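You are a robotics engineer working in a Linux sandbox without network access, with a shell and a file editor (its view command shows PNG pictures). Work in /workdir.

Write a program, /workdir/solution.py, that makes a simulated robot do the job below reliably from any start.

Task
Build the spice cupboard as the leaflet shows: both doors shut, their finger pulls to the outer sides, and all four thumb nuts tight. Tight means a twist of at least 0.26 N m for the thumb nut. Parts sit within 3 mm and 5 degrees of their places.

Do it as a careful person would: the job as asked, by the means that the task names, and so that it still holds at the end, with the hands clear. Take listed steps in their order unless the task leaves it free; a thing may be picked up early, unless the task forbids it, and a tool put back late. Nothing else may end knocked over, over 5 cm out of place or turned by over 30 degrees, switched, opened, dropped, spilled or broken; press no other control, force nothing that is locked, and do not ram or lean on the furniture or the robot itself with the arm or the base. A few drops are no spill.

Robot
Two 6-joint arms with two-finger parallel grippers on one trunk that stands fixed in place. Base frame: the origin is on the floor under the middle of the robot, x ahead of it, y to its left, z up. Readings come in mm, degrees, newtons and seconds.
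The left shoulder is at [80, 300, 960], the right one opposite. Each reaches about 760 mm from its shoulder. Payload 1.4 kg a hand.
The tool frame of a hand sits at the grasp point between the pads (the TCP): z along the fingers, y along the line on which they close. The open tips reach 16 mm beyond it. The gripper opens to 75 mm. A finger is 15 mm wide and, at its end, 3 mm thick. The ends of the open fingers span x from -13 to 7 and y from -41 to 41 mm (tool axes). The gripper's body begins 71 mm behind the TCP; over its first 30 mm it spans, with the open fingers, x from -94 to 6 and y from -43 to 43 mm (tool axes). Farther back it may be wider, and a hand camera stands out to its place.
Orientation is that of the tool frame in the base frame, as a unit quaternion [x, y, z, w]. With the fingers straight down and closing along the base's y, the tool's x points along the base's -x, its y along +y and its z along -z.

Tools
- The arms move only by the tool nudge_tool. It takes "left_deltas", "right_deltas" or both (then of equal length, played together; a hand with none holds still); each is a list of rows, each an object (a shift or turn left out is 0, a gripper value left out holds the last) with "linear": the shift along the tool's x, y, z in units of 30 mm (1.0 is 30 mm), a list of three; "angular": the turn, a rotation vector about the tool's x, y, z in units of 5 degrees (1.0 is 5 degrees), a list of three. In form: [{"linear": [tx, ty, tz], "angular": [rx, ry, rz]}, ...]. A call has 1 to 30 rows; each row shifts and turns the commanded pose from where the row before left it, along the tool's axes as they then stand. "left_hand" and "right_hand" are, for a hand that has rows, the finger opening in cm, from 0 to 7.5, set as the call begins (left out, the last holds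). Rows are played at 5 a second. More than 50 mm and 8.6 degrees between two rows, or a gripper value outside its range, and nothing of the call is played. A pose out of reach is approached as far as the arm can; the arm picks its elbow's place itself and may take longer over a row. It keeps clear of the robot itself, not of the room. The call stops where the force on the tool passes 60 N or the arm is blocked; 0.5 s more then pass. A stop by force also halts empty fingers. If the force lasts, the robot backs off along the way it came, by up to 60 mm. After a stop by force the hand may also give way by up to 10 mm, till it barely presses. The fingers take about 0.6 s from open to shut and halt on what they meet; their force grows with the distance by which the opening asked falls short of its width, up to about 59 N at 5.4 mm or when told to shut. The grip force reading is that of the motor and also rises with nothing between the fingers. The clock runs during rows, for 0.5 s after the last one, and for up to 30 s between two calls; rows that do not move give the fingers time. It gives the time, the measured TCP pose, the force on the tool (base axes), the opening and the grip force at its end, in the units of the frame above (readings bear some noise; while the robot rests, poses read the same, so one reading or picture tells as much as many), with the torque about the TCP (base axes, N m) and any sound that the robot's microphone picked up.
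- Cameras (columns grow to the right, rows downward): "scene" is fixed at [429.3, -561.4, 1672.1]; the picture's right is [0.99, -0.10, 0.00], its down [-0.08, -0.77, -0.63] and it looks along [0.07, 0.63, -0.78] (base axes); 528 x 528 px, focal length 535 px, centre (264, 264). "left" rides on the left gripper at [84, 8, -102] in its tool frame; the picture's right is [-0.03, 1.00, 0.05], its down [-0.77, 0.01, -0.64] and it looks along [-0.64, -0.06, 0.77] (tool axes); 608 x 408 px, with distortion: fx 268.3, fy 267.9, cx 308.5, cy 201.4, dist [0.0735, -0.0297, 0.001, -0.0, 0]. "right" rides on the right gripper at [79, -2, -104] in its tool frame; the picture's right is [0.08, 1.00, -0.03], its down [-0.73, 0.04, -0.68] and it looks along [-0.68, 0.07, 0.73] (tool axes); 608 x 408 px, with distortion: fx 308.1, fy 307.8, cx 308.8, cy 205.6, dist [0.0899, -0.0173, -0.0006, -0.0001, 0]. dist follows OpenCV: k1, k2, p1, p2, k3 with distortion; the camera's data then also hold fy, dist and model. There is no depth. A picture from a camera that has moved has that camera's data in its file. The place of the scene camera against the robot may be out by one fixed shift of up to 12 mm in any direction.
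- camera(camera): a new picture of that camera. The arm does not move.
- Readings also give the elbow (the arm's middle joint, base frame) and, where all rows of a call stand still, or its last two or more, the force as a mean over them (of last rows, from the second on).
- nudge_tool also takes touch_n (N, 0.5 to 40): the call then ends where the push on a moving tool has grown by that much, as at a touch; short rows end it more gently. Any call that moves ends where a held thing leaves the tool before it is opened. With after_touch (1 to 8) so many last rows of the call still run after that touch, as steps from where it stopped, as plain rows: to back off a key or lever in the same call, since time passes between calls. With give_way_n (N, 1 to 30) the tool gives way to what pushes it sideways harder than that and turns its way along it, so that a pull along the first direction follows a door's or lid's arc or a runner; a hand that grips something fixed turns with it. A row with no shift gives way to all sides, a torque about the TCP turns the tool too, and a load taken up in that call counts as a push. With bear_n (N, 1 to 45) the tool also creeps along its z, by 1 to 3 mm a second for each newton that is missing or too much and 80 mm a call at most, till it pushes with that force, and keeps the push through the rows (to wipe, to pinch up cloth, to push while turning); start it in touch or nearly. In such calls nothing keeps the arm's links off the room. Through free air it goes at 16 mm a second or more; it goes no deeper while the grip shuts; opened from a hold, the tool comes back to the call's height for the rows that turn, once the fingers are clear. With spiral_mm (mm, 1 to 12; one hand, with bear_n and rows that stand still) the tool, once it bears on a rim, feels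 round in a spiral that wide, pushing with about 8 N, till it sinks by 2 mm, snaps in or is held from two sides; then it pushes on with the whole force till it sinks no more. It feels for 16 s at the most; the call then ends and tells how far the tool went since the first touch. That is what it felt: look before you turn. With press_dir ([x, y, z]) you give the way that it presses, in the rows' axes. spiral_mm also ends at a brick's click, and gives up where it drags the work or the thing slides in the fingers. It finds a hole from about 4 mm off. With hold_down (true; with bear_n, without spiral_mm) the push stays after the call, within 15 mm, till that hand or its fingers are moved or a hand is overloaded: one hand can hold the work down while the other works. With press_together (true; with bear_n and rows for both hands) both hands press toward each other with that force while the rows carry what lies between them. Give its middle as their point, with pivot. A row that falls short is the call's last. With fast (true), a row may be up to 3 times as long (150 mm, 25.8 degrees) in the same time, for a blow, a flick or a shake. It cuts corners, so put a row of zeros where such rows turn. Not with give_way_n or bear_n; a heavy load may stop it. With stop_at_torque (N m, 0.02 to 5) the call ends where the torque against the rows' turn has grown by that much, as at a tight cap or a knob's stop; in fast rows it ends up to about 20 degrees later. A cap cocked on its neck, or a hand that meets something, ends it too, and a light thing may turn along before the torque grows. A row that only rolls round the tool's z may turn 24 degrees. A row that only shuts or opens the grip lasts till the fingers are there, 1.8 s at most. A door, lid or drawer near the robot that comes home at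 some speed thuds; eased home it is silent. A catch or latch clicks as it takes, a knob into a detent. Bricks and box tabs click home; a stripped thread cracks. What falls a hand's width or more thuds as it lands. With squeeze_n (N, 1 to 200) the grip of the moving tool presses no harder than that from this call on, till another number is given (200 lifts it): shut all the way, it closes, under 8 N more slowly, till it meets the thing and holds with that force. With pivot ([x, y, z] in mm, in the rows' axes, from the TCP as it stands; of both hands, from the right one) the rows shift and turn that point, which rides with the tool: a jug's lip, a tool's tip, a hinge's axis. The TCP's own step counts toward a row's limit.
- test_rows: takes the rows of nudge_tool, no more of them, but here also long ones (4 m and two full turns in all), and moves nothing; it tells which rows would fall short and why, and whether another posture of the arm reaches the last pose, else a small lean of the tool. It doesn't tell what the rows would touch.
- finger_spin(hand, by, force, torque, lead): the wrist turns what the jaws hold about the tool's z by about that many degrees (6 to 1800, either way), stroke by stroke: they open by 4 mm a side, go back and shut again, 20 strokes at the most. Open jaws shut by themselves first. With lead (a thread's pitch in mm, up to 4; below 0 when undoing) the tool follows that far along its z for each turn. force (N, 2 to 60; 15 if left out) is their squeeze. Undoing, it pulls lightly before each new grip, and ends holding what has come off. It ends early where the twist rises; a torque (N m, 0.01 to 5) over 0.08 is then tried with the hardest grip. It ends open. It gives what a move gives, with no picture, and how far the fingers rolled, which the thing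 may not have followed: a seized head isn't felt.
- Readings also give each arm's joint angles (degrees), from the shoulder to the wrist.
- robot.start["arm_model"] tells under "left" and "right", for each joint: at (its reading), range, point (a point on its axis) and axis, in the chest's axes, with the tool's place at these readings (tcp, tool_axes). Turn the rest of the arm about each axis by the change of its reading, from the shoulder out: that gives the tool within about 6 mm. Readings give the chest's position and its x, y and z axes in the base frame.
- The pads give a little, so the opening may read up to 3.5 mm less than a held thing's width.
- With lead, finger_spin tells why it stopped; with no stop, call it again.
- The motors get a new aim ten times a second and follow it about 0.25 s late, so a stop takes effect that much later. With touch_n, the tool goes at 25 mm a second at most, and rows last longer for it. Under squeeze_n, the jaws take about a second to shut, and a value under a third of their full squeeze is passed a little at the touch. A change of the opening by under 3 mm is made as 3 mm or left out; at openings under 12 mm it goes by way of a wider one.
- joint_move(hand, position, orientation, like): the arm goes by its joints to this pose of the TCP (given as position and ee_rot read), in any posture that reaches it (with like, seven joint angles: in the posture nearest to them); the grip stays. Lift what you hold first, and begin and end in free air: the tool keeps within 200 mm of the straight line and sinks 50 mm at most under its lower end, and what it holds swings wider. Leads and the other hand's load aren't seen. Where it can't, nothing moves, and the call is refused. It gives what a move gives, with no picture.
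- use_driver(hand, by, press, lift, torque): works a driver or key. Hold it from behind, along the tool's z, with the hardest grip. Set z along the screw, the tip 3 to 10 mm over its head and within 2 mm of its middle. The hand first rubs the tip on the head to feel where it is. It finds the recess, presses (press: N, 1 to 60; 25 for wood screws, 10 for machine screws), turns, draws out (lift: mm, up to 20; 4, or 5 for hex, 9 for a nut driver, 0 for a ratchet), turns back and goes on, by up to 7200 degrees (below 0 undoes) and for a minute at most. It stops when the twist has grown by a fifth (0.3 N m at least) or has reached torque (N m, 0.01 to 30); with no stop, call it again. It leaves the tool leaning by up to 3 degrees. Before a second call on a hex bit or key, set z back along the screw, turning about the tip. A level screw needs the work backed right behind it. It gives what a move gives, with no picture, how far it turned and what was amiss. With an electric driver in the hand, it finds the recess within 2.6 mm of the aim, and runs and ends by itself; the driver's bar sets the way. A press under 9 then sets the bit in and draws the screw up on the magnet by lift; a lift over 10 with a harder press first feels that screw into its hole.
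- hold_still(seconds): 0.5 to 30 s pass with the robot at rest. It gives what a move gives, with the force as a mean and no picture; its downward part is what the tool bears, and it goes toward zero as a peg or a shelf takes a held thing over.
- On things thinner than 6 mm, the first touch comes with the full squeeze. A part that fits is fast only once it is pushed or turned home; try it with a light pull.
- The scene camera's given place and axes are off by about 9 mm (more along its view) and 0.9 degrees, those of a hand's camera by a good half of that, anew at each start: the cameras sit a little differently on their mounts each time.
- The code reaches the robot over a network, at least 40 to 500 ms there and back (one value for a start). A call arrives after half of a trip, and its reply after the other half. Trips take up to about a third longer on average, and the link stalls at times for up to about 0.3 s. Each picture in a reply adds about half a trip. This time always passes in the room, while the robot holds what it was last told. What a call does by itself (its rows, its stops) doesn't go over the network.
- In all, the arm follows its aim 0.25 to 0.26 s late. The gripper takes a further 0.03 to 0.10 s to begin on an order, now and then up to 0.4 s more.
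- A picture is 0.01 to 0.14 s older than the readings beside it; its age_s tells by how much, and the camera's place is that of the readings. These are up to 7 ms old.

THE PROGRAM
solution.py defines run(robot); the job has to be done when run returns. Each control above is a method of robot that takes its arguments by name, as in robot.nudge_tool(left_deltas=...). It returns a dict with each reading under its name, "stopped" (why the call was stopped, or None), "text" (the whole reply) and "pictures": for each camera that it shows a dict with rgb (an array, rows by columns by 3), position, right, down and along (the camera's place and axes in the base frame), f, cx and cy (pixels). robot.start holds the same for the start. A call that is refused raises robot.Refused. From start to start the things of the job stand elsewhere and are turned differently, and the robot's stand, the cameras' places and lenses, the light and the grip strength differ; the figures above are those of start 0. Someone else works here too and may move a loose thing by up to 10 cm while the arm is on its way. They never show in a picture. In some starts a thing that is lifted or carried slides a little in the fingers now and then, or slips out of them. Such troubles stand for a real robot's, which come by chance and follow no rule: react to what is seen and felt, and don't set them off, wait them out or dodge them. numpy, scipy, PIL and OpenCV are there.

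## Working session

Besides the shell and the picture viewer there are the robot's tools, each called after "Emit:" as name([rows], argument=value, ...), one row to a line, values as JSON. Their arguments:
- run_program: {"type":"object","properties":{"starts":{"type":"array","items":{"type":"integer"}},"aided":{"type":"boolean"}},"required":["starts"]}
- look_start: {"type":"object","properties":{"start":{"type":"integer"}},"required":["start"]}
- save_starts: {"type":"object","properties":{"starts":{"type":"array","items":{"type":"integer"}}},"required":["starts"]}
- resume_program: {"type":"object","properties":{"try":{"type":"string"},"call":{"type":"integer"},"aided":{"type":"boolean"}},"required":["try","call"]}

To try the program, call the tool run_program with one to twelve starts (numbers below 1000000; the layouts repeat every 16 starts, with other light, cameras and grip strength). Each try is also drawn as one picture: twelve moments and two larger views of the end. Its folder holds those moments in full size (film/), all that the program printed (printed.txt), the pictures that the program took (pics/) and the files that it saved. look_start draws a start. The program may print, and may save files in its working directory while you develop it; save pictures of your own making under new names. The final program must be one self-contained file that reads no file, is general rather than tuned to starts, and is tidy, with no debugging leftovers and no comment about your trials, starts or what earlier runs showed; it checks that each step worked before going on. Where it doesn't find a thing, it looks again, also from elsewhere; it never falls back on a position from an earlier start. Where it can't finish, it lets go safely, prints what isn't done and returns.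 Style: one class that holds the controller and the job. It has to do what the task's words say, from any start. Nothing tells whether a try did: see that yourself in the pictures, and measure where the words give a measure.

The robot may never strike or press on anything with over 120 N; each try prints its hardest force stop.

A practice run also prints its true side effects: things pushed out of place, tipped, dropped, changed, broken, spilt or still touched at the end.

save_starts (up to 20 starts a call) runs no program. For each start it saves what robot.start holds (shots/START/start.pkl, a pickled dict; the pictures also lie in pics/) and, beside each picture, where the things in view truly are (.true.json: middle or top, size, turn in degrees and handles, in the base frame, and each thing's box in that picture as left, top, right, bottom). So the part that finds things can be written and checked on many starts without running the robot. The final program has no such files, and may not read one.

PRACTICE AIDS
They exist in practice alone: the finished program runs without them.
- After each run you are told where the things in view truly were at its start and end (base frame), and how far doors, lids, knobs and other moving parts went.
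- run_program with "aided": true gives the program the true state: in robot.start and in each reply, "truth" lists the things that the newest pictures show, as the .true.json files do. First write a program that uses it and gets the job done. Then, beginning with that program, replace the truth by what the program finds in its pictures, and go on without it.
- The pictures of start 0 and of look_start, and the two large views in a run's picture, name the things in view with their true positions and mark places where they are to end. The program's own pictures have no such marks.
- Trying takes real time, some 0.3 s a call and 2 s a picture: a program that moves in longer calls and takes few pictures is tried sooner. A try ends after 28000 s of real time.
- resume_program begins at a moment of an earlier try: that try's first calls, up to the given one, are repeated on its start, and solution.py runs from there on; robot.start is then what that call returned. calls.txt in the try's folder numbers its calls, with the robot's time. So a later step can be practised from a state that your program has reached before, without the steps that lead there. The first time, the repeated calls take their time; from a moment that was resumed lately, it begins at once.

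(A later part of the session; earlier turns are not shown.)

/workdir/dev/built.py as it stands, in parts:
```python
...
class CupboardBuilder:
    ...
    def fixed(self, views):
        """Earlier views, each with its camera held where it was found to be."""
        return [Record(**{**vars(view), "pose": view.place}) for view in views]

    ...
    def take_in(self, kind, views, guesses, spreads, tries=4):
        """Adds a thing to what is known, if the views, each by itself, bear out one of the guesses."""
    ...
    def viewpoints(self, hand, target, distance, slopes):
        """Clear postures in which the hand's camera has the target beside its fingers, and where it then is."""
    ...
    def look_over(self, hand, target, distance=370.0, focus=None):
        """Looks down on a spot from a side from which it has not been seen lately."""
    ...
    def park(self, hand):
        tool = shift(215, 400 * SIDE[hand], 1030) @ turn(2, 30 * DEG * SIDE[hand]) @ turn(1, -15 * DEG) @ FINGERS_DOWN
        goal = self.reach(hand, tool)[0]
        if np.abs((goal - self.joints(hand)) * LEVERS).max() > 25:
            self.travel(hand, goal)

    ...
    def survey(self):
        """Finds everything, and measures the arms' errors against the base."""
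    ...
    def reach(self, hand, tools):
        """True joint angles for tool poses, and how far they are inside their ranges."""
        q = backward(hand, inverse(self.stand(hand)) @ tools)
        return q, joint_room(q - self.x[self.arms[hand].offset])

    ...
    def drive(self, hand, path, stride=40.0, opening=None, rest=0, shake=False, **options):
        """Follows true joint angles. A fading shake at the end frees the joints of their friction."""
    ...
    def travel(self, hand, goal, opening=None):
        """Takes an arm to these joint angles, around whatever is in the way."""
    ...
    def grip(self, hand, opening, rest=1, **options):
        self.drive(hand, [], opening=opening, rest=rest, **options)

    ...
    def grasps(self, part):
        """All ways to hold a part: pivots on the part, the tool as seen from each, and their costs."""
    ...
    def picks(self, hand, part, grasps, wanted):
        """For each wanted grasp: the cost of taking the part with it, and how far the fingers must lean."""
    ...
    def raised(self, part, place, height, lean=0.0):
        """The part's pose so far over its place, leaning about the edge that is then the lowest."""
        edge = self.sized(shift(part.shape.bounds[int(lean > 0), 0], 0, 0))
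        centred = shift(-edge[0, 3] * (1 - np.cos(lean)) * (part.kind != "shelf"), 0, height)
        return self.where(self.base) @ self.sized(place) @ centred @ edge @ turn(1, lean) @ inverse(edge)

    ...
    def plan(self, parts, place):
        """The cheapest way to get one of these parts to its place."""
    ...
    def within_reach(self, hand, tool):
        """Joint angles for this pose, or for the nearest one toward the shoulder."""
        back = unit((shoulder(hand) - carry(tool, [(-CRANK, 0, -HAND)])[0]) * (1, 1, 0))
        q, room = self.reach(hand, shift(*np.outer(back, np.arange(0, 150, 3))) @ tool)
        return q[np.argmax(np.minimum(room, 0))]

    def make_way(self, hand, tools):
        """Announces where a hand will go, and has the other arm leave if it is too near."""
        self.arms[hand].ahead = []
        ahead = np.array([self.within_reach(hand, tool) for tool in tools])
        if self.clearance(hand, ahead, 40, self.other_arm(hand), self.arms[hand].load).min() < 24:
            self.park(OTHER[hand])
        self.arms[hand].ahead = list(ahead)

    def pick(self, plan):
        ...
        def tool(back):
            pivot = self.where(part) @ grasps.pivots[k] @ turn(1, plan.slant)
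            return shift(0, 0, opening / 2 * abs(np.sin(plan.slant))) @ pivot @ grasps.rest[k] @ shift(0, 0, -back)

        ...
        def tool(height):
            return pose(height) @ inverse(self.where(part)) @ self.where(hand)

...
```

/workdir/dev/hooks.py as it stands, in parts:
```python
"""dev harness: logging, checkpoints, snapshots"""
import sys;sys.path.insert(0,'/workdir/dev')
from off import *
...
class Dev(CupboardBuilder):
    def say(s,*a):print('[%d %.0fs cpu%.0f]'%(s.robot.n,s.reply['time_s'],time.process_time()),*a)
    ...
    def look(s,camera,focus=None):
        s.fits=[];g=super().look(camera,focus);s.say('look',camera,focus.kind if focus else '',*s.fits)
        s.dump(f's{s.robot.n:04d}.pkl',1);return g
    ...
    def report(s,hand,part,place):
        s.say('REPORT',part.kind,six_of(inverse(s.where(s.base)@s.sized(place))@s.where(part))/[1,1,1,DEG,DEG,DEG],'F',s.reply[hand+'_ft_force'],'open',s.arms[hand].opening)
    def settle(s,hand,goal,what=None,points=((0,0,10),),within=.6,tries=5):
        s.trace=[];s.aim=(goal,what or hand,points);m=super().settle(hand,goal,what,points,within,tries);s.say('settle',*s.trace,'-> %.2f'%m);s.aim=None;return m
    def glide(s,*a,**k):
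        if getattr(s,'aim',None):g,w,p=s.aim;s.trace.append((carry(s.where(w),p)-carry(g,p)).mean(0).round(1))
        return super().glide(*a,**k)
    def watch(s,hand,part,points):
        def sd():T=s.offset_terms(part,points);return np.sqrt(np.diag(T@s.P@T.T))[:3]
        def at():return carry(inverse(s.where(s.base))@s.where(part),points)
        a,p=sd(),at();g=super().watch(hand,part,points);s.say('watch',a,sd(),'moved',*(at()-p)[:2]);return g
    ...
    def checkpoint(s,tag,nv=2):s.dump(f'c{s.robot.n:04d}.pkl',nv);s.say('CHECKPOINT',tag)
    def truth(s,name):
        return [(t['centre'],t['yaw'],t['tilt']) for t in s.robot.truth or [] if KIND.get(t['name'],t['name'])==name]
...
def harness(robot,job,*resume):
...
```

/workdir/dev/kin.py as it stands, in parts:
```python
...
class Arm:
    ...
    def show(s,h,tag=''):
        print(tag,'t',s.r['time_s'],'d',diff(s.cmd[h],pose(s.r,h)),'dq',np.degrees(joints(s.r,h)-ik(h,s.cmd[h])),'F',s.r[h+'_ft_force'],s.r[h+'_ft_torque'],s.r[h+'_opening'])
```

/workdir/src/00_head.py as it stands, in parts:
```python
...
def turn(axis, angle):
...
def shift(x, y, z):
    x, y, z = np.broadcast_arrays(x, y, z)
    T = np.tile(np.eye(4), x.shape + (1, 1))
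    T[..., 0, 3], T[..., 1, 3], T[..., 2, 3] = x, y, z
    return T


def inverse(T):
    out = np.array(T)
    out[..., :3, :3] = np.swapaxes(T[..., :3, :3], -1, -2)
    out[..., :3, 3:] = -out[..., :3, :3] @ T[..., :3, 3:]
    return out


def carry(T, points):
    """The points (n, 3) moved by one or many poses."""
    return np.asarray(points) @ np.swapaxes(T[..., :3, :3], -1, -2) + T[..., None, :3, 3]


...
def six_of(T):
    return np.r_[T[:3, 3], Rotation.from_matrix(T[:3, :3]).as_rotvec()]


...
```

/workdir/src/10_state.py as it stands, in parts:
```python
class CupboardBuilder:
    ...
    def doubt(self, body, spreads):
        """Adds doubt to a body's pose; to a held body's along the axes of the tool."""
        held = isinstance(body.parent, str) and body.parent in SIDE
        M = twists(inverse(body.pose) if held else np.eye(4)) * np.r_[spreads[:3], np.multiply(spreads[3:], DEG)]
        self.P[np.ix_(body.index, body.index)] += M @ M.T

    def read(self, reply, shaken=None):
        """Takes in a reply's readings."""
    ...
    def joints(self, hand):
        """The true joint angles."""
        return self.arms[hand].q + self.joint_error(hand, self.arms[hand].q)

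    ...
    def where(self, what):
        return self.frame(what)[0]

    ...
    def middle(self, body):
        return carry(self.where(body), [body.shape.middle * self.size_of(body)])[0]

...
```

```bash
cd /workdir; for r in 014 015; do grep -E 'TRY|RESUME|!|Error' runs/${r}_start62/log.txt | sed 's/.*TRY//' | tr -s ' '; grep settle runs/${r}_start62/log.txt | sed 's/.*settle//' | tr -s ' '; done; ls -l --time-style=full-iso runs/014_start62 runs/015_start62; head -3 runs/014_start62/calls.txt | cut -c1-200;  tail -2 runs/014_start62/calls.txt | cut -c1-200; tail -1 runs/014_start62/log.txt
```

```text
RESUME 012_62:0107 0.6999999999999957
 [-0.13 0.48] [-0.17 -0.41 5.35] [-0.98 -0.6 5.96] down [-0.68 0.15 -8.71] shake [ 0.29 0.47 -7.53] [-0.03 0.02 -7.36] [1.3, -0.5, 0.2]
 [-0.33 0.58] [0.03 0.15 4.63] [-0.19 0.54 5.03] down [-0.26 0.94 -6.79] shake [-0.13 0.83 -6.84] [-0.39 0.44 -6.66] [0.9, -0.7, -0.6]
 [ 0.7 -0.46] [ 1. -0.03 2.13] [ 0.69 -0.14 2.26] down [ 0.99 -0.01 -6.5 ] shake [ 0.32 -0.42 -5.6 ] [ 0.41 -0.05 -5.1 ] [-0.6, 0.8, -0.8]
 [0.8 0.6] [0.49 0.55 3.49] [0.49 0.31 3.71] down [ 0.48 0.83 -7.76] shake [ 0.68 0.51 -5.93] [ 0.78 0.64 -5.88] [0.4, -0.9, -0.2]
 [-0.57 -1.02] [-0.1 -1.56 3.17] [-0.25 -1.94 3.6 ] down [ 1.89 -2.97 -2.4 ] shake [ 0.13 -0.47 -3.9 ] [ 0.26 -0.35 -3.31] [0.3, -0.7, 0.2]
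 [ 0.5 -1.23] [ 1.06 -0.5 3.97] [ 0.99 -0.54 3.96] down [ 0.08 -1.04 -8.21] shake [ 0.71 -0.83 -5.2 ] [ 0.44 -0.42 -4.86] [-0.8, 0.8, -1.2]
 [0.38 1.45] [0.79 0.73 3.86] [0.98 0.59 4.34] down [ 0.31 1.29 -4.62] shake [ 1.09 0.33 -5.53] [ 0.81 0.29 -5.44] [1.0, -0.1, 0.2]
 [1.54 0.63] [1.99 1.3 4.51] [2.01 1.08 5.07] down [ 3.74 -0. -2.03] shake [ 3.63 -1.22 -2.27] [ 4.03 -0.72 -2.01] [0.8, 0.4, 0.1]
 [-0.64 1.72] [-0.57 0.71 5.11] [-0.78 0.72 5.19] down [-0.18 0.59 -5.47] shake [ 0.22 1.32 -6.16] [ 0.04 1.25 -6.05] [0.7, 0.0, 0.4]
 [-0.22 -1.99] [-0.46 -2.31 3.87] [-0.33 -1.9 4.39] down [ 2.93 -3.96 -1.81] shake [ 1.72 -3.51 -2.41] [ 1.81 -3.26 -1.99] [-4.6, 2.4, -3.2]
 [-1.52 -1.55] [-1.11 -1.64 6.19] [-1.17 -1.53 6.29] down [ 1.99 -3.78 -2.13] shake [ 1.26 -3.22 -2.1 ] [ 1.26 -3.09 -2.02] [2.7, -1.2, 1.3]
 [1.16 2.02] [0.55 1.09 3.48] [0.28 1.15 3.55] down [ 0.3 1.61 -5.92] shake [ 1.24 1.18 -6.06] [ 0.82 1.02 -6.08] [-0.5, 1.4, -0.9]
 [-2.48 0.28] [-3.5 -0.46 5.75] [-3.16 0.27 6.15] down [-0.2 0.54 -5.01] shake [-0.68 0.38 -5.28] [-0.5 0.67 -5.15] [-1.2, 0.8, -0.9]
 [-0.07 -2.67] [-0.08 -3.03 4.04] [ 0.01 -2.8 4.18] down [ 1.7 -3.84 -2.34] shake [ 2.02 -3.91 -2.56] [ 2.01 -4.35 -2.02] [-2.9, 2.4, -0.6]
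 [-2.79 0.51] [-3.43 -0.38 6.28] [-3.11 0.13 6.33] down [-0.63 -0.81 -2.33] shake [-0.8 -0.75 -2.33] [-0.7 -0.84 -2. ] [0.5, 0.0, 0.4]
 [-0.83 -2.88] [-0.58 -3.02 4.15] [-0.58 -2.67 4.28] down [ 0.76 -3.06 -2.11] shake [ 1.4 -4.1 -2.16] [ 1.29 -4.45 -2.01] [1.0, -0.1, 0.7]
 [-1.7 -0.4 5.2] [ 0.9 -1.3 1.7] [ 1.1 -0.8 -0. ] -> 1.20
 [ 1.4 -1. 3.7] [ 0.6 -1.5 -1.5] [ 0.3 -0.6 -1. ] -> 0.69
 [-0.9 0.3 4. ] [-0.1 0.6 3.2] [-0. -1. -1.5] -> 1.24
 [-0.1 -1.2 4. ] -> 0.44
 [1.2 1.4 5.2] [-0.4 -0.6 -0.6] [0.2 0.1 0.8] -> 0.87
 [-0.6 0.4 5.4] [-0.4 -0.7 -1. ] [-1. -1.5 0.1] -> 0.92
 [ 1.4 -3.1 5. ] [ 0.3 0.2 -1.4] [-0. -0.4 1. ] -> 0.84
 [-0.7 -0.4 3.7] [ 0.5 -0.4 -1.4] [-0.5 -0.2 0.3] -> 0.87
 [ 3. -0.7 3.7] [-0.5 -0.4 -0.8] [ 0.4 -0.8 0.3] -> 1.21
 [-0.5 2.9 3.7] [1.1 0.8 0.4] [-0.6 -1.4 -1. ] -> 0.45
 [2.7 0.7 4.5] [-0.1 -0.9 -1.2] [-0.1 -0.8 0.6] -> 1.38
 [-0.7 -2.8 2.4] [-0.1 -0.8 1.4] [ 0.9 -0.3 -2.3] -> 1.16
 [3.1 1.7 3.4] [ 0.2 -0.5 0.2] [ 0.1 -0.5 1. ] -> 1.65
 [-2.8 3.7 3.3] [ 0.7 1.4 -0.4] -> 0.41
 [ 4.3 -3.2 3. ] [ 0.8 -0.7 0.2] [-0.3 -0.1 -2. ] -> 1.75
 [-1.3 2.4 3.3] [ 0.3 0.7 -2. ] [-0.1 -0.9 -0.9] -> 0.30
RESUME 012_62:0253 0.7999999999998977
 [-0.13 0.48] [ 1.07 -0.42 6.69 0.36 -0.42 6.77] [1.1 0.45 7.12 0.77 0.45 7.19] down [-0.5 0.9 -7.95 -0.56 0.9 -8.21] shake [-0.74 0.49 -7.76 0.28 0.5 -7.44] [-0.69 0.09 -8.15 0.2 0.09 -7.65] [-0.3, -0.3, -1.2]
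 [-0.33 0.58] [-0.19 0.73 4.4 -0.26 0.73 4.32] [-0.48 1.06 4.3 -0.37 1.06 4.17] down [-0.79 0.61 -6.02 -0.56 0.61 -6.1 ] shake [-0.2 0.11 -4.25 0.27 0.11 -3.67] [-0.1 0.14 -4.26 0.33 0.14 -4.06] [0.3, -0.1, -0.7]
 [ 0.7 -0.46] [ 0.59 -0.48 1.65 0.62 -0.47 1.13] [ 0.53 -0.2 1.52 0.49 -0.2 1.07] down [ 0.62 0.49 -5.64 1.09 0.49 -5.45] shake [ 0.62 -0.73 -6.02 0.93 -0.73 -5.88] [ 0.51 -1.02 -6.33 0.87 -1.02 -6.38] [1.7, 0.5, -0.1]
 [0.8 0.6] [1.61 0.26 2.61 1.64 0.26 2.78] [1.42 0.42 2.58 1.46 0.42 2.79] down [ 1.06 0.24 -6.31 0.98 0.24 -6.3 ] shake [ 1.36 -0.24 -5.98 0.99 -0.24 -5.83] [ 1.47 0.03 -5.87 1.09 0.03 -5.66] [-1.5, -0.6, -2.1]
 [-0.57 -1.02] [-0.26 -1.98 4.2 0.24 -1.98 4.37] [-0.28 -1.14 3.84 0.55 -1.14 4.13] down [-1.16 -0.69 -6.61 -0.23 -0.69 -6.35] shake [-0.15 -0.27 -6.32 -0.15 -0.27 -6.08] [-0.35 -0.48 -6.23 -0.3 -0.48 -5.84] [0.9, -0.2, -0.8]
 [ 0.5 -1.23] [ 0.72 -0.91 4.15 0.79 -0.91 4.23] [ 0.87 -1.22 4.33 0.7 -1.22 4.23] down [ 0.92 -1.47 -6.31 0.92 -1.47 -6.43] shake [ 0.35 -1.2 -7.05 0.28 -1.2 -6.63] [ 0.26 -1.19 -7.01 0.24 -1.19 -6.81] [-0.9, -1.1, -2.0]
 [0.38 1.45] [0.62 1.46 3.91 0.76 1.47 4.6 ] [0.64 1.16 3.84 0.58 1.16 4.63] down [ 0.91 1.41 -4.24 0.98 1.42 -3.38] shake [ 0.79 0.8 -4.98 0.98 0.81 -4.1 ] [ 0.76 0.9 -4.85 0.78 0.9 -3.99] [-1.4, -0.7, -1.4]
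 [1.54 0.63] [1.91 0.82 2.87 1.63 0.82 2.93] [1.75 0.95 2.96 1.6 0.95 2.93] down [ 0.84 0.82 -4.78 0.81 0.82 -4.9 ] shake [ 1.19 -0.75 -4.34 1.45 -0.74 -3.94] [ 1.11 -0.49 -4.17 1.28 -0.49 -3.92] [1.1, -0.4, -0.2]
 [-0.64 1.72] [-0.99 2.64 2.31 -0.44 2.64 2.22] [-1.01 1.5 2.04 -0.81 1.5 2.12] down [-0.05 0.99 0.17 -0.03 0.99 0.53] shake [-0.03 1.39 0.14 0.45 1.39 0.5 ] [-0.23 1.73 0.53 0.32 1.73 0.16] [-0.2, -0.1, 0.3]
 [-0.22 -1.99] [ 1.17 -2.22 5.03 0.62 -2.22 5.12] [ 1.21 -2.1 4.88 0.61 -2.1 5. ] down [ 2.36 -4.8 -2.83 1.32 -4.78 0.18] shake [ 0.8 -5.12 -3.99 0.84 -5.08 0.29] [ 1.04 -4.88 -3.99 1.28 -4.83 0.49] [-1.4, -0.3, 1.0]
 [-1.52 -1.55] [-2.45 -1.26 3.3 -1.57 -1.25 3.14] [-2.61 -1.34 3.03 -1.75 -1.33 2.89] down [-1.23 -2.13 -4.04 -0.54 -2.12 -3.81] shake [-0.18 -1.48 -4.86 -0.89 -1.48 -4.3 ] [-0.09 -1.17 -4.88 -0.54 -1.17 -4.2 ] [-1.2, -0.6, -0.1]
 [1.16 2.02] [0.42 1.87 3.5 1.17 1.87 3.72] [0.39 2.06 3.52 0.84 2.06 3.54] down [1.66 2.37 0.26 2.02 2.37 0.02] shake [ 2.28 3.17 0.15 2.5 3.17 -0.79] [ 2.41 3.08 0.41 2.7 3.09 -0.52] [-1.5, 0.5, -0.6]
 [-2.48 0.28] [-2.3 0.09 4.61 -2.8 0.1 4.63] [-2.47 0.14 4.58 -2.89 0.14 4.54] down [-0.71 -0.18 -4.45 -1.07 -0.18 -4.08] shake [-1.5 -0.34 -5.12 -1.54 -0.34 -5.1 ] [-1.23 0.61 -4.95 -0.63 0.61 -4.82] [-4.1, 0.0, -1.1]
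 [-0.07 -2.67] [-0.15 -2.48 3.4 -0.05 -2.48 3.6 ] [-0.38 -3.06 3.28 -0.52 -3.06 3.5 ] down [ 0.94 -4.21 -1.11 0.72 -4.2 0.39] shake [ 1.15 -5.16 -1.85 0.97 -5.15 0.32] [ 1.4 -4.54 -1.86 1.54 -4.52 0.52] [-0.3, 0.3, 0.4]
 [-2.79 0.51] [-3.09 0.09 4.29 -2.72 0.09 4.98] [-3.11 -0.46 4.23 -3.09 -0.46 4.9 ] down [-1.04 -0.83 -5.2 -0.98 -0.83 -3.9 ] shake [-1.4 -0.24 -4.93 -1.51 -0.24 -4.29] [-1.22 0.53 -4.84 -0.76 0.53 -4.21] [-3.4, 0.4, -1.9]
 [-0.83 -2.88] [-1.07 -4.19 5.29 -1.4 -4.19 5.49] [-0.89 -3.41 5.8 -1.16 -3.41 5.65] down [ 1.04 -4.64 -1.39 0.77 -4.63 0.33] shake [ 0.46 -4.68 -2.8 0.54 -4.66 0.24] [ 0.6 -4.96 -3.07 0.74 -4.93 0.55] [-1.1, 0.1, 0.9]
 [-0.6 -1.4 4.1] [ 0.6 -1. 0.7] [0.8 0. 1. ] -> 2.22
 [0.6 0.3 2.1] [ 0.9 -0.2 -0.5] -> 0.32
 [-0.7 0.4 3.2] [-0. 0.1 1.3] [ 0.4 -1.5 0.2] -> 1.73
 [ 1. -1.3 1.4] [0.1 0.1 1.7] [ 0.6 -0.1 1.4] -> 1.20
 [2. 1.3 2.8] [0.4 0. 1.4] [-0.4 -0.8 -3. ] -> 1.28
 [-0.3 0.6 3.4] [0.7 0.8 3.9] -> 0.45
 [ 2. -2.1 2.7] [ 0.4 -0.4 -1.1] [ 0.4 -0.3 -1.2] -> 0.52
 [-0.2 -0.3 4.3] [ 0. -0.1 2.1] [ 0.9 0.4 -1.3] -> 0.79
 [ 4. -0.7 5.5] [ 1. -1.3 0.5] [0.1 0.6 1.8] -> 1.42
 [-0.4 3.9 4.7] [ 0.1 -0.1 2.7] [-0.3 -0.6 0.2] -> 1.55
 [ 1.7 -2.7 2.4] [-0.3 -0.6 -3.2] [ 0.6 -0.1 -0.2] -> 1.07
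 [-1. -3.3 3.8] [ 0.1 -1.5 0.1] [0.9 0.2 1.9] -> 0.82
 [4.1 3.8 3.9] [ 0.6 0.8 -0.4] [0.5 0.1 1.7] -> 0.53
 [-2.7 2.6 2.7] -> 0.41
 [ 3.9 -3.5 3.7] [ 0.5 -0.4 2.1] [-0.4 -0.2 -1.1] -> 0.73
 [-2.5 2.9 1.3] [ 0.1 -0.3 0.4] [-0.4 -0.8 -1.8] -> 1.68
runs/014_start62:
total 1316
-rw-r--r-- 1 agent agent    5495 1970-01-01 00:00:00.000000000 +0000 calls.txt
drwxr-xr-x 2 agent agent    4096 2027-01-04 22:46:48.555587558 +0000 film
-rw-r--r-- 1 agent agent 1316145 1970-01-01 00:00:00.000000000 +0000 film.png
-rw-r--r-- 1 agent agent    7331 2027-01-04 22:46:27.915586687 +0000 log.txt
drwxr-xr-x 2 agent agent    4096 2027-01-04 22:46:26.380505718 +0000 pics
-rw-r--r-- 1 agent agent       0 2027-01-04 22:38:54.576117543 +0000 printed.txt
-rw-r--r-- 1 agent agent    1205 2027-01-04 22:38:54.297340393 +0000 solution.py

runs/015_start62:
total 1348
-rw-r--r-- 1 agent agent    8662 1970-01-01 00:00:00.000000000 +0000 calls.txt
drwxr-xr-x 2 agent agent    4096 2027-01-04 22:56:26.911611952 +0000 film
-rw-r--r-- 1 agent agent 1341614 1970-01-01 00:00:00.000000000 +0000 film.png
-rw-r--r-- 1 agent agent    9172 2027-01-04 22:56:05.735611059 +0000 log.txt
drwxr-xr-x 2 agent agent    4096 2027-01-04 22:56:04.020237998 +0000 pics
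-rw-r--r-- 1 agent agent       0 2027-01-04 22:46:56.407692445 +0000 printed.txt
-rw-r--r-- 1 agent agent    1205 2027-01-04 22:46:56.122074631 +0000 solution.py
1 0.1 s camera
2 2.0 s nudge_tool
3 2.1 s camera
263 440.5 s camera
264 441.9 s nudge_tool
[264 442s cpu7] END
```

```bash
cd /workdir && cat > solution.py <<'EOF'
import sys;sys.path.insert(0,'/workdir/dev')
from hooks import *
import resource
def get(c,kind):
    b=[b for b in c.bodies if b.kind==kind]
    if kind=='track':
        for x in b:c.bodies.remove(x)
        c.look('scene');t=c.truth('track')
        if not t:c.look_over('left',np.array([650,350,730.]));t=c.truth('track')
        (p,yaw,_),=t
        for _ in range(2):c.look_over('left',np.array(p),250)
        b=[c.take_in('track',c.fixed(c.views[-2:]),[(.5,shift(p[0]+dx,p[1],0)@turn(2,(yaw+90)*DEG)) for dx in(-10,0,10)],(8,8,.7,.3,.3,2))]
    return b
def leaflet(c):
    L=[r for r in c.racks if r.kind=='leaflet']
    if not L:return
    for hand,y,z in(('left',90,190),('left',90,70),('right',-90,70),('right',-90,190)):
        t=carry(c.where(L[0]),[(0,y,z)])[0];q,e=c.viewpoints(hand,t,190,(45,75))
        if len(q):c.travel(hand,q[np.argmin(np.linalg.norm(e-carry(c.where(L[0]),[(-160,y,z)]),axis=1))],AJAR);c.look(hand);c.say('LEAFLET')
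        if (hand,z) in(('left',70),('right',190)):c.park(hand)
def only_pick(c,hand,part):
    g=c.grasps(part);cost,sl=c.picks(hand,part,g,g.cost>=0);k=(cost+g.cost).argmin();c.say('PICK',part.kind,cost[k],k,sl[k]/DEG)
    p=Record(hand=hand,part=part,grasps=g,k=k,slant=sl[k])
    if cost[k]<np.inf:c.pick(p);return p
def show(c,hand,part,n=3):
    c.doubt(part,(2,2,3,8,4,2))
    T=shift(380,60*SIDE[hand],1060)@turn(2,-40*DEG*SIDE[hand])@turn(1,-35*DEG)@turn(2,c.joints(hand)[5].clip(-1.5,1.5))@FINGERS_DOWN
    c.travel(hand,c.reach(hand,T)[0]);c.look(hand,part)
    for s in((60,90),(95,115),(110,140),(110,140))[:n]:
        q,e=c.viewpoints(OTHER[hand],c.where(hand)[:3,3],260,s)
        if len(q):c.travel(OTHER[hand],q[0],AJAR);c.look(OTHER[hand],part);c.say('SHOW',c.x[part.index]/[1,1,1,DEG,DEG,DEG],c.reply[hand+'_ft_force'],c.arms[hand].opening)
def nut(c):
    kind,place=STEPS[-2];p=c.plan(get(c,'nut'),place);hand,part=p.hand,p.part;c.say(hand,p.k,p.cost);c.pick(p)
    entry=(ROD_TOP-place[2,3])*c.scale;pts=[(0,0,0)]
    pose=lambda h:c.raised(part,place,h);tool=lambda h:pose(h)@inverse(c.where(part))@c.where(hand)
    c.make_way(hand,[tool(entry+20),tool(0)]);c.travel(hand,c.within_reach(hand,tool(entry+20)))
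    spin=np.linspace(-3.1,3.1,63);place=place@turn(2,spin[np.argmin(np.abs(c.reach(hand,pose(entry)@turn(2,spin)@inverse(c.where(part))@c.where(hand))[0][:,5]-1.2))])
    c.settle(hand,pose(entry+12),part,pts,2,2);c.watch(OTHER[hand],part,pts);c.watch(OTHER[hand],part,pts);c.checkpoint('over')
    def rep(t):c.look(OTHER[hand],part);c.say('NUT',t,six_of(inverse(pose(entry))@c.where(part))[:3],c.reply[hand+'_ft_force'],c.reply[hand+'_ft_torque'],c.arms[hand].opening,[t for t in c.truth('nut') if t[0][2]>800])
    c.settle(hand,pose(entry+3),part,pts,.5,4);rep('above');c.settle(hand,pose(entry+3),part,pts,.5,4)
    c.glide(hand,[tool(entry-7)],stride=2.5,shake=True);rep('down')
    c.park(OTHER[hand]);q,e=c.viewpoints(OTHER[hand],c.middle(part),380,(60,90));c.travel(OTHER[hand],q[np.argmax(np.linalg.norm(e-c.middle(part),axis=1))],AJAR)
    G=inverse(c.where(part))@c.where(hand)
    for i in range(5):
        h=(inverse(pose(0))@c.where(part))[2,3]
        c.glide(hand,[pose(h-4)@turn(2,-a)@G for a in np.linspace(0,2.4,20)]);rep('turned')
        if i==0:c.glide(hand,[shift(0,0,8)@c.where(hand)],stride=3);rep('pulled');c.glide(hand,[pose(h-4)@turn(2,-2.4)@G],stride=3);rep('back')
        h=(inverse(pose(0))@c.where(part))[2,3]
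        c.glide(hand,[pose(h)@turn(2,-2.4)@G],opening=38,rest=2);c.glide(hand,[pose(h)@turn(2,-a)@G for a in np.linspace(2.4,0,20)]);c.grip(hand,0,rest=3);c.doubt(part,(1,.1,2,0,0,0));rep('regrip')
    for lead in(1,2):
        r=c.robot.finger_spin(hand=hand,by=1080,force=20,torque=.35,lead=lead);c.read(r);c.doubt(part,(1,1,3,0,0,0));rep('spin')
def drag(c):
    part,=get(c,'track');hand='left'
    for y,push,d in((60,12,(-35,0)),(60,22,(-20,60))):
        spot=c.middle(part)+(0,0,6)+y*c.where(part)[:3,1]*np.sign(c.where(part)[1,1])
        Ts=np.array([shift(*spot)@turn(2,np.arctan2(spot[1]-300,spot[0]-60))@turn(1,-t*DEG)@turn(2,r)@FINGERS_DOWN@shift(0,0,-16) for t in range(30,72,2) for r in(1.57,-1.57)])
        q,room=c.reach(hand,Ts);k=np.argmax(np.minimum(room,0));T=Ts[k];c.say('DRAG',30+k//2*2,room[k]/DEG)
        c.travel(hand,c.within_reach(hand,shift(0,0,45)@T),0);c.look(hand,part);c.settle(hand,shift(0,0,10)@T,tries=2);c.look(hand,part);c.say(c.truth('track'))
        c.glide(hand,[shift(0,0,-push)@T],stride=4);c.say(c.where(hand)[:3,3]-T[:3,3],c.reply['left_ft_force']);c.look(hand)
        q=c.reach(hand,np.array([shift(d[0]*s,d[1]*s,-push)@T for s in np.linspace(0,1,14)]))[0];c.drive(hand,q);c.say(c.where(hand)[:3,3]-T[:3,3],c.reply['left_ft_force'])
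        c.glide(hand,[shift(0,0,45)@c.where(hand)]);c.doubt(part,(20,20,0,0,0,10));c.look(hand,part);c.say(c.truth('track'))
def lean(c,kind,hand='left'):
    part,=get(c,kind)
    if only_pick(c,hand,part):show(c,hand,part,4 if kind=='top' else 2)
def job(c):
    n=int(os.getcwd().split('start')[-1])%16
    c.survey();c.checkpoint('survey',24);c.say('MEM',resource.getrusage(0).ru_maxrss/1e3)
    if n!=14:leaflet(c)
    {14:nut,13:lambda c:lean(c,'top','right'),3:drag,8:lambda c:lean(c,'track'),6:lambda c:lean(c,'rail'),12:lambda c:lean(c,'top','right')}[n](c)
def run(robot):harness(robot,job)
EOF
```

```text
(no output)
```

Emit:
run_program(starts=[62,61,51,56,54,60], aided=true)

```text
start 62: the program ran to its end; ended at 391 s after 115 calls; force stops 0; side effects: sc nut2 is still touched; picture: runs/016_start62/film.png
truly, at the start (base frame, mm): double track middle [445.0, 610.0, 743.0], turned -77.0 degrees; short plank middle [242.0, 521.0, 773.0], turned -153.0 degrees; short plank middle [261.0, 484.0, 773.0], turned 26.0 degrees; short plank middle [279.0, 447.0, 773.0], turned -153.0 degrees; notched shelf middle [315.0, 158.0, 749.0], turned 109.0 degrees; short plank middle [298.0, 411.0, 773.0], turned -153.0 degrees; long plank middle [369.0, 504.0, 773.0], turned 121.0 degrees; long plank middle [406.0, 526.0, 773.0], turned 121.0 degrees; cabinet top middle [679.0, -56.0, 764.0], turned -164.0 degrees; sliding door middle [204.0, 597.0, 806.0], turned 27.0 degrees; sliding door middle [222.0, 560.0, 806.0], turned 27.0 degrees; corner post middle [467.0, -25.0, 810.0], turned 98.0 degrees; hanging rail middle [578.0, 625.0, 750.0], turned 79.0 degrees; corner post middle [475.0, -82.0, 810.0], turned 98.0 degrees; corner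 post middle [483.0, -138.0, 810.0], turned 98.0 degrees; corner post middle [491.0, -194.0, 810.0], turned 98.0 degrees
truly, at the end (base frame, mm): double track middle [445.0, 610.0, 743.0], turned -77.0 degrees; short plank middle [242.0, 521.0, 773.0], turned -153.0 degrees; short plank middle [261.0, 484.0, 773.0], turned 26.0 degrees; short plank middle [279.0, 447.0, 773.0], turned -153.0 degrees; notched shelf middle [315.0, 158.0, 749.0], turned 109.0 degrees; short plank middle [298.0, 411.0, 773.0], turned -153.0 degrees; long plank middle [369.0, 504.0, 773.0], turned 121.0 degrees; long plank middle [406.0, 526.0, 773.0], turned 121.0 degrees; cabinet top middle [679.0, -56.0, 764.0], turned -164.0 degrees; sliding door middle [204.0, 597.0, 806.0], turned 27.0 degrees; sliding door middle [222.0, 560.0, 806.0], turned 27.0 degrees; corner post middle [467.0, -25.0, 810.0], turned 98.0 degrees; hanging rail middle [578.0, 625.0, 750.0], turned 79.0 degrees; corner post middle [475.0, -82.0, 810.0], turned 98.0 degrees; corner post middle [483.0, -138.0, 810.0], turned 98.0 degrees; corner post middle [491.0, -194.0, 810.0], turned 98.0 degrees

start 61: the program ran to its end; ended at 107 s after 51 calls; force stops 0; side effects: none; picture: runs/016_start61/film.png
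truly, at the start (base frame, mm): double track middle [520.0, 395.0, 738.0], turned -86.0 degrees; short plank middle [251.0, 387.0, 768.0], turned -166.0 degrees; short plank middle [260.0, 348.0, 768.0], turned -166.0 degrees; short plank middle [269.0, 309.0, 768.0], turned -166.0 degrees; notched shelf middle [304.0, -39.0, 745.0], turned 109.0 degrees; short plank middle [279.0, 269.0, 768.0], turned -166.0 degrees; long plank middle [393.0, 342.0, 768.0], turned 110.0 degrees; long plank middle [433.0, 356.0, 768.0], turned 110.0 degrees; cabinet top middle [690.0, -284.0, 762.0], turned -122.0 degrees; sliding door middle [231.0, 469.0, 800.0], turned 14.0 degrees; sliding door middle [240.0, 429.0, 800.0], turned 14.0 degrees; corner post middle [419.0, -202.0, 804.0], turned 7.0 degrees; hanging rail middle [668.0, 434.0, 746.0], turned 68.0 degrees; corner post middle [427.0, -257.0, 804.0], turned 98.0 degrees; corner post middle [435.0, -312.0, 804.0], turned -174.0 degrees; corner post middle [444.0, -367.0, 804.0], turned 98.0 degrees
truly, at the end (base frame, mm): double track middle [520.0, 395.0, 738.0], turned -86.0 degrees; short plank middle [251.0, 387.0, 768.0], turned -166.0 degrees; short plank middle [260.0, 348.0, 768.0], turned -166.0 degrees; short plank middle [269.0, 309.0, 768.0], turned -166.0 degrees; notched shelf middle [304.0, -39.0, 745.0], turned 109.0 degrees; short plank middle [279.0, 269.0, 768.0], turned -166.0 degrees; long plank middle [393.0, 342.0, 768.0], turned 110.0 degrees; long plank middle [433.0, 356.0, 768.0], turned 110.0 degrees; cabinet top middle [717.0, -219.0, 757.0], turned -122.0 degrees; sliding door middle [231.0, 469.0, 800.0], turned 14.0 degrees; sliding door middle [240.0, 429.0, 800.0], turned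 14.0 degrees; corner post middle [419.0, -202.0, 804.0], turned 7.0 degrees; hanging rail middle [668.0, 434.0, 746.0], turned 68.0 degrees; corner post middle [427.0, -257.0, 804.0], turned 98.0 degrees; corner post middle [435.0, -312.0, 804.0], turned -174.0 degrees; corner post middle [444.0, -367.0, 804.0], turned 98.0 degrees

start 51: the program ran to its end; ended at 199 s after 75 calls; force stops 0; side effects: none; picture: runs/016_start51/film.png
truly, at the start (base frame, mm): double track middle [783.0, 366.0, 728.0], turned 80.0 degrees; short plank middle [319.0, 338.0, 757.0], turned 175.0 degrees; short plank middle [315.0, 298.0, 757.0], turned 175.0 degrees; short plank middle [312.0, 259.0, 757.0], turned 175.0 degrees; notched shelf middle [327.0, 2.0, 735.0], turned -100.0 degrees; short plank middle [309.0, 219.0, 757.0], turned 175.0 degrees; long plank middle [446.0, 324.0, 757.0], turned 91.0 degrees; long plank middle [487.0, 325.0, 757.0], turned 91.0 degrees; cabinet top middle [550.0, -295.0, 750.0], turned -178.0 degrees; sliding door middle [325.0, 420.0, 789.0], turned -5.0 degrees; sliding door middle [322.0, 380.0, 789.0], turned -5.0 degrees; corner post middle [372.0, -171.0, 793.0], turned 86.0 degrees; hanging rail middle [632.0, 333.0, 736.0], turned -84.0 degrees; corner post middle [368.0, -225.0, 793.0], turned 86.0 degrees; corner post middle [364.0, -280.0, 793.0], turned 86.0 degrees; corner post middle [360.0, -334.0, 793.0], turned 86.0 degrees
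truly, at the end (base frame, mm): double track middle [784.0, 368.0, 728.0], turned 81.0 degrees; short plank middle [319.0, 338.0, 757.0], turned 175.0 degrees; short plank middle [312.0, 259.0, 757.0], turned 175.0 degrees; notched shelf middle [327.0, 2.0, 735.0], turned -100.0 degrees; short plank middle [309.0, 219.0, 757.0], turned 175.0 degrees; long plank middle [446.0, 324.0, 757.0], turned 91.0 degrees; long plank middle [488.0, 325.0, 757.0], turned 91.0 degrees; cabinet top middle [550.0, -295.0, 750.0], turned -178.0 degrees; sliding door middle [325.0, 420.0, 789.0], turned -5.0 degrees; sliding door middle [322.0, 380.0, 789.0], turned -5.0 degrees; corner post middle [372.0, -171.0, 793.0], turned 86.0 degrees; hanging rail middle [632.0, 333.0, 736.0], turned -84.0 degrees; corner post middle [368.0, -225.0, 793.0], turned 86.0 degrees; corner post middle [364.0, -280.0, 793.0], turned 86.0 degrees; corner post middle [360.0, -334.0, 793.0], turned 86.0 degrees; thumb nut middle [323.0, -159.0, 749.0], turned 54.0 degrees

start 56: the program ran to its end; ended at 179 s after 78 calls; force stops 0; side effects: sc track is still touched; picture: runs/016_start56/film.png
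truly, at the start (base frame, mm): double track middle [647.0, 297.0, 732.0], turned -92.0 degrees; short plank middle [416.0, 301.0, 761.0], turned 173.0 degrees; short plank middle [421.0, 261.0, 761.0], turned 173.0 degrees; short plank middle [417.0, 222.0, 761.0], turned 173.0 degrees; notched shelf middle [385.0, 7.0, 738.0], turned -93.0 degrees; short plank middle [412.0, 183.0, 761.0], turned 173.0 degrees; long plank middle [523.0, 290.0, 761.0], turned 86.0 degrees; long plank middle [564.0, 287.0, 761.0], turned 86.0 degrees; cabinet top middle [662.0, -408.0, 751.0], turned 63.0 degrees; sliding door middle [435.0, 382.0, 793.0], turned -7.0 degrees; sliding door middle [430.0, 343.0, 793.0], turned -7.0 degrees; corner post middle [362.0, -187.0, 797.0], turned 91.0 degrees; hanging rail middle [697.0, 215.0, 739.0], turned -111.0 degrees; corner post middle [363.0, -241.0, 797.0], turned 91.0 degrees; corner post middle [364.0, -296.0, 797.0], turned 91.0 degrees; corner post middle [364.0, -350.0, 797.0], turned 91.0 degrees
truly, at the end (base frame, mm): double track middle [411.0, 72.0, 1050.0], turned -135.0 degrees; short plank middle [416.0, 301.0, 761.0], turned 173.0 degrees; short plank middle [421.0, 261.0, 761.0], turned 173.0 degrees; short plank middle [417.0, 222.0, 761.0], turned 173.0 degrees; notched shelf middle [385.0, 7.0, 738.0], turned -93.0 degrees; short plank middle [412.0, 183.0, 761.0], turned 173.0 degrees; long plank middle [523.0, 290.0, 761.0], turned 86.0 degrees; long plank middle [564.0, 287.0, 761.0], turned 86.0 degrees; cabinet top middle [662.0, -408.0, 751.0], turned 63.0 degrees; sliding door middle [435.0, 382.0, 793.0], turned -7.0 degrees; sliding door middle [430.0, 343.0, 793.0], turned -7.0 degrees; corner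 post middle [362.0, -187.0, 797.0], turned 91.0 degrees; hanging rail middle [697.0, 215.0, 739.0], turned -111.0 degrees; corner post middle [363.0, -241.0, 797.0], turned 91.0 degrees; corner post middle [364.0, -296.0, 797.0], turned 91.0 degrees; corner post middle [364.0, -350.0, 797.0], turned 91.0 degrees

start 54: the program ran to its end; ended at 169 s after 75 calls; force stops 0; side effects: sc rail is still touched; picture: runs/016_start54/film.png
truly, at the start (base frame, mm): double track middle [595.0, 362.0, 732.0], turned -85.0 degrees; short plank middle [397.0, 376.0, 764.0], turned -177.0 degrees; short plank middle [399.0, 332.0, 764.0], turned -177.0 degrees; short plank middle [402.0, 288.0, 764.0], turned -177.0 degrees; notched shelf middle [382.0, 72.0, 739.0], turned -99.0 degrees; short plank middle [404.0, 245.0, 764.0], turned -177.0 degrees; long plank middle [497.0, 352.0, 764.0], turned 91.0 degrees; long plank middle [543.0, 352.0, 764.0], turned 91.0 degrees; cabinet top middle [674.0, -325.0, 757.0], turned -83.0 degrees; sliding door middle [392.0, 467.0, 800.0], turned 3.0 degrees; sliding door middle [394.0, 423.0, 800.0], turned 3.0 degrees; corner post middle [470.0, -175.0, 804.0], turned 85.0 degrees; hanging rail middle [653.0, 358.0, 740.0], turned -85.0 degrees; corner post middle [464.0, -235.0, 804.0], turned 85.0 degrees; corner post middle [459.0, -296.0, 804.0], turned 85.0 degrees; corner post middle [454.0, -356.0, 804.0], turned -92.0 degrees
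truly, at the end (base frame, mm): double track middle [595.0, 362.0, 732.0], turned -85.0 degrees; short plank middle [397.0, 376.0, 764.0], turned -177.0 degrees; short plank middle [399.0, 332.0, 764.0], turned -177.0 degrees; short plank middle [402.0, 288.0, 764.0], turned -177.0 degrees; notched shelf middle [382.0, 72.0, 739.0], turned -99.0 degrees; short plank middle [404.0, 245.0, 764.0], turned -177.0 degrees; long plank middle [497.0, 352.0, 764.0], turned 91.0 degrees; long plank middle [543.0, 352.0, 764.0], turned 91.0 degrees; cabinet top middle [674.0, -325.0, 757.0], turned -83.0 degrees; sliding door middle [392.0, 467.0, 800.0], turned 3.0 degrees; sliding door middle [394.0, 423.0, 800.0], turned 3.0 degrees; corner post middle [470.0, -175.0, 804.0], turned 85.0 degrees; hanging rail middle [366.0, 63.0, 1046.0], turned -121.0 degrees; corner post middle [464.0, -235.0, 804.0], turned 85.0 degrees; corner post middle [459.0, -296.0, 804.0], turned 85.0 degrees; corner post middle [454.0, -356.0, 804.0], turned -92.0 degrees

start 60: the program ran to its end; ended at 143 s after 70 calls; force stops 0; side effects: sc top is still touched; picture: runs/016_start60/film.png
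truly, at the start (base frame, mm): double track middle [470.0, 527.0, 736.0], turned -91.0 degrees; short plank middle [225.0, 474.0, 766.0], turned -159.0 degrees; short plank middle [240.0, 436.0, 766.0], turned -160.0 degrees; short plank middle [254.0, 397.0, 766.0], turned -160.0 degrees; notched shelf middle [308.0, 112.0, 743.0], turned -93.0 degrees; short plank middle [268.0, 359.0, 766.0], turned -160.0 degrees; long plank middle [332.0, 463.0, 766.0], turned 97.0 degrees; long plank middle [375.0, 469.0, 766.0], turned 97.0 degrees; cabinet top middle [663.0, -147.0, 760.0], turned -51.0 degrees; sliding door middle [196.0, 554.0, 800.0], turned 20.0 degrees; sliding door middle [210.0, 515.0, 800.0], turned 20.0 degrees; corner post middle [478.0, -112.0, 803.0], turned 87.0 degrees; hanging rail middle [549.0, 555.0, 744.0], turned 79.0 degrees; corner post middle [475.0, -168.0, 803.0], turned 87.0 degrees; corner post middle [473.0, -225.0, 803.0], turned 87.0 degrees; corner post middle [470.0, -281.0, 803.0], turned 87.0 degrees
truly, at the end (base frame, mm): double track middle [470.0, 527.0, 736.0], turned -91.0 degrees; short plank middle [225.0, 474.0, 766.0], turned -159.0 degrees; short plank middle [240.0, 436.0, 766.0], turned -160.0 degrees; short plank middle [254.0, 397.0, 766.0], turned -160.0 degrees; notched shelf middle [308.0, 112.0, 743.0], turned -93.0 degrees; short plank middle [268.0, 359.0, 766.0], turned -160.0 degrees; long plank middle [332.0, 463.0, 766.0], turned 97.0 degrees; long plank middle [375.0, 469.0, 766.0], turned 97.0 degrees; cabinet top middle [385.0, -6.0, 1071.0], turned -8.0 degrees; sliding door middle [196.0, 554.0, 800.0], turned 20.0 degrees; sliding door middle [210.0, 515.0, 800.0], turned 20.0 degrees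; corner post middle [478.0, -112.0, 803.0], turned 87.0 degrees; hanging rail middle [549.0, 555.0, 744.0], turned 79.0 degrees; corner post middle [475.0, -168.0, 803.0], turned 87.0 degrees; corner post middle [473.0, -225.0, 803.0], turned 87.0 degrees; corner post middle [470.0, -281.0, 803.0], turned 87.0 degrees
```

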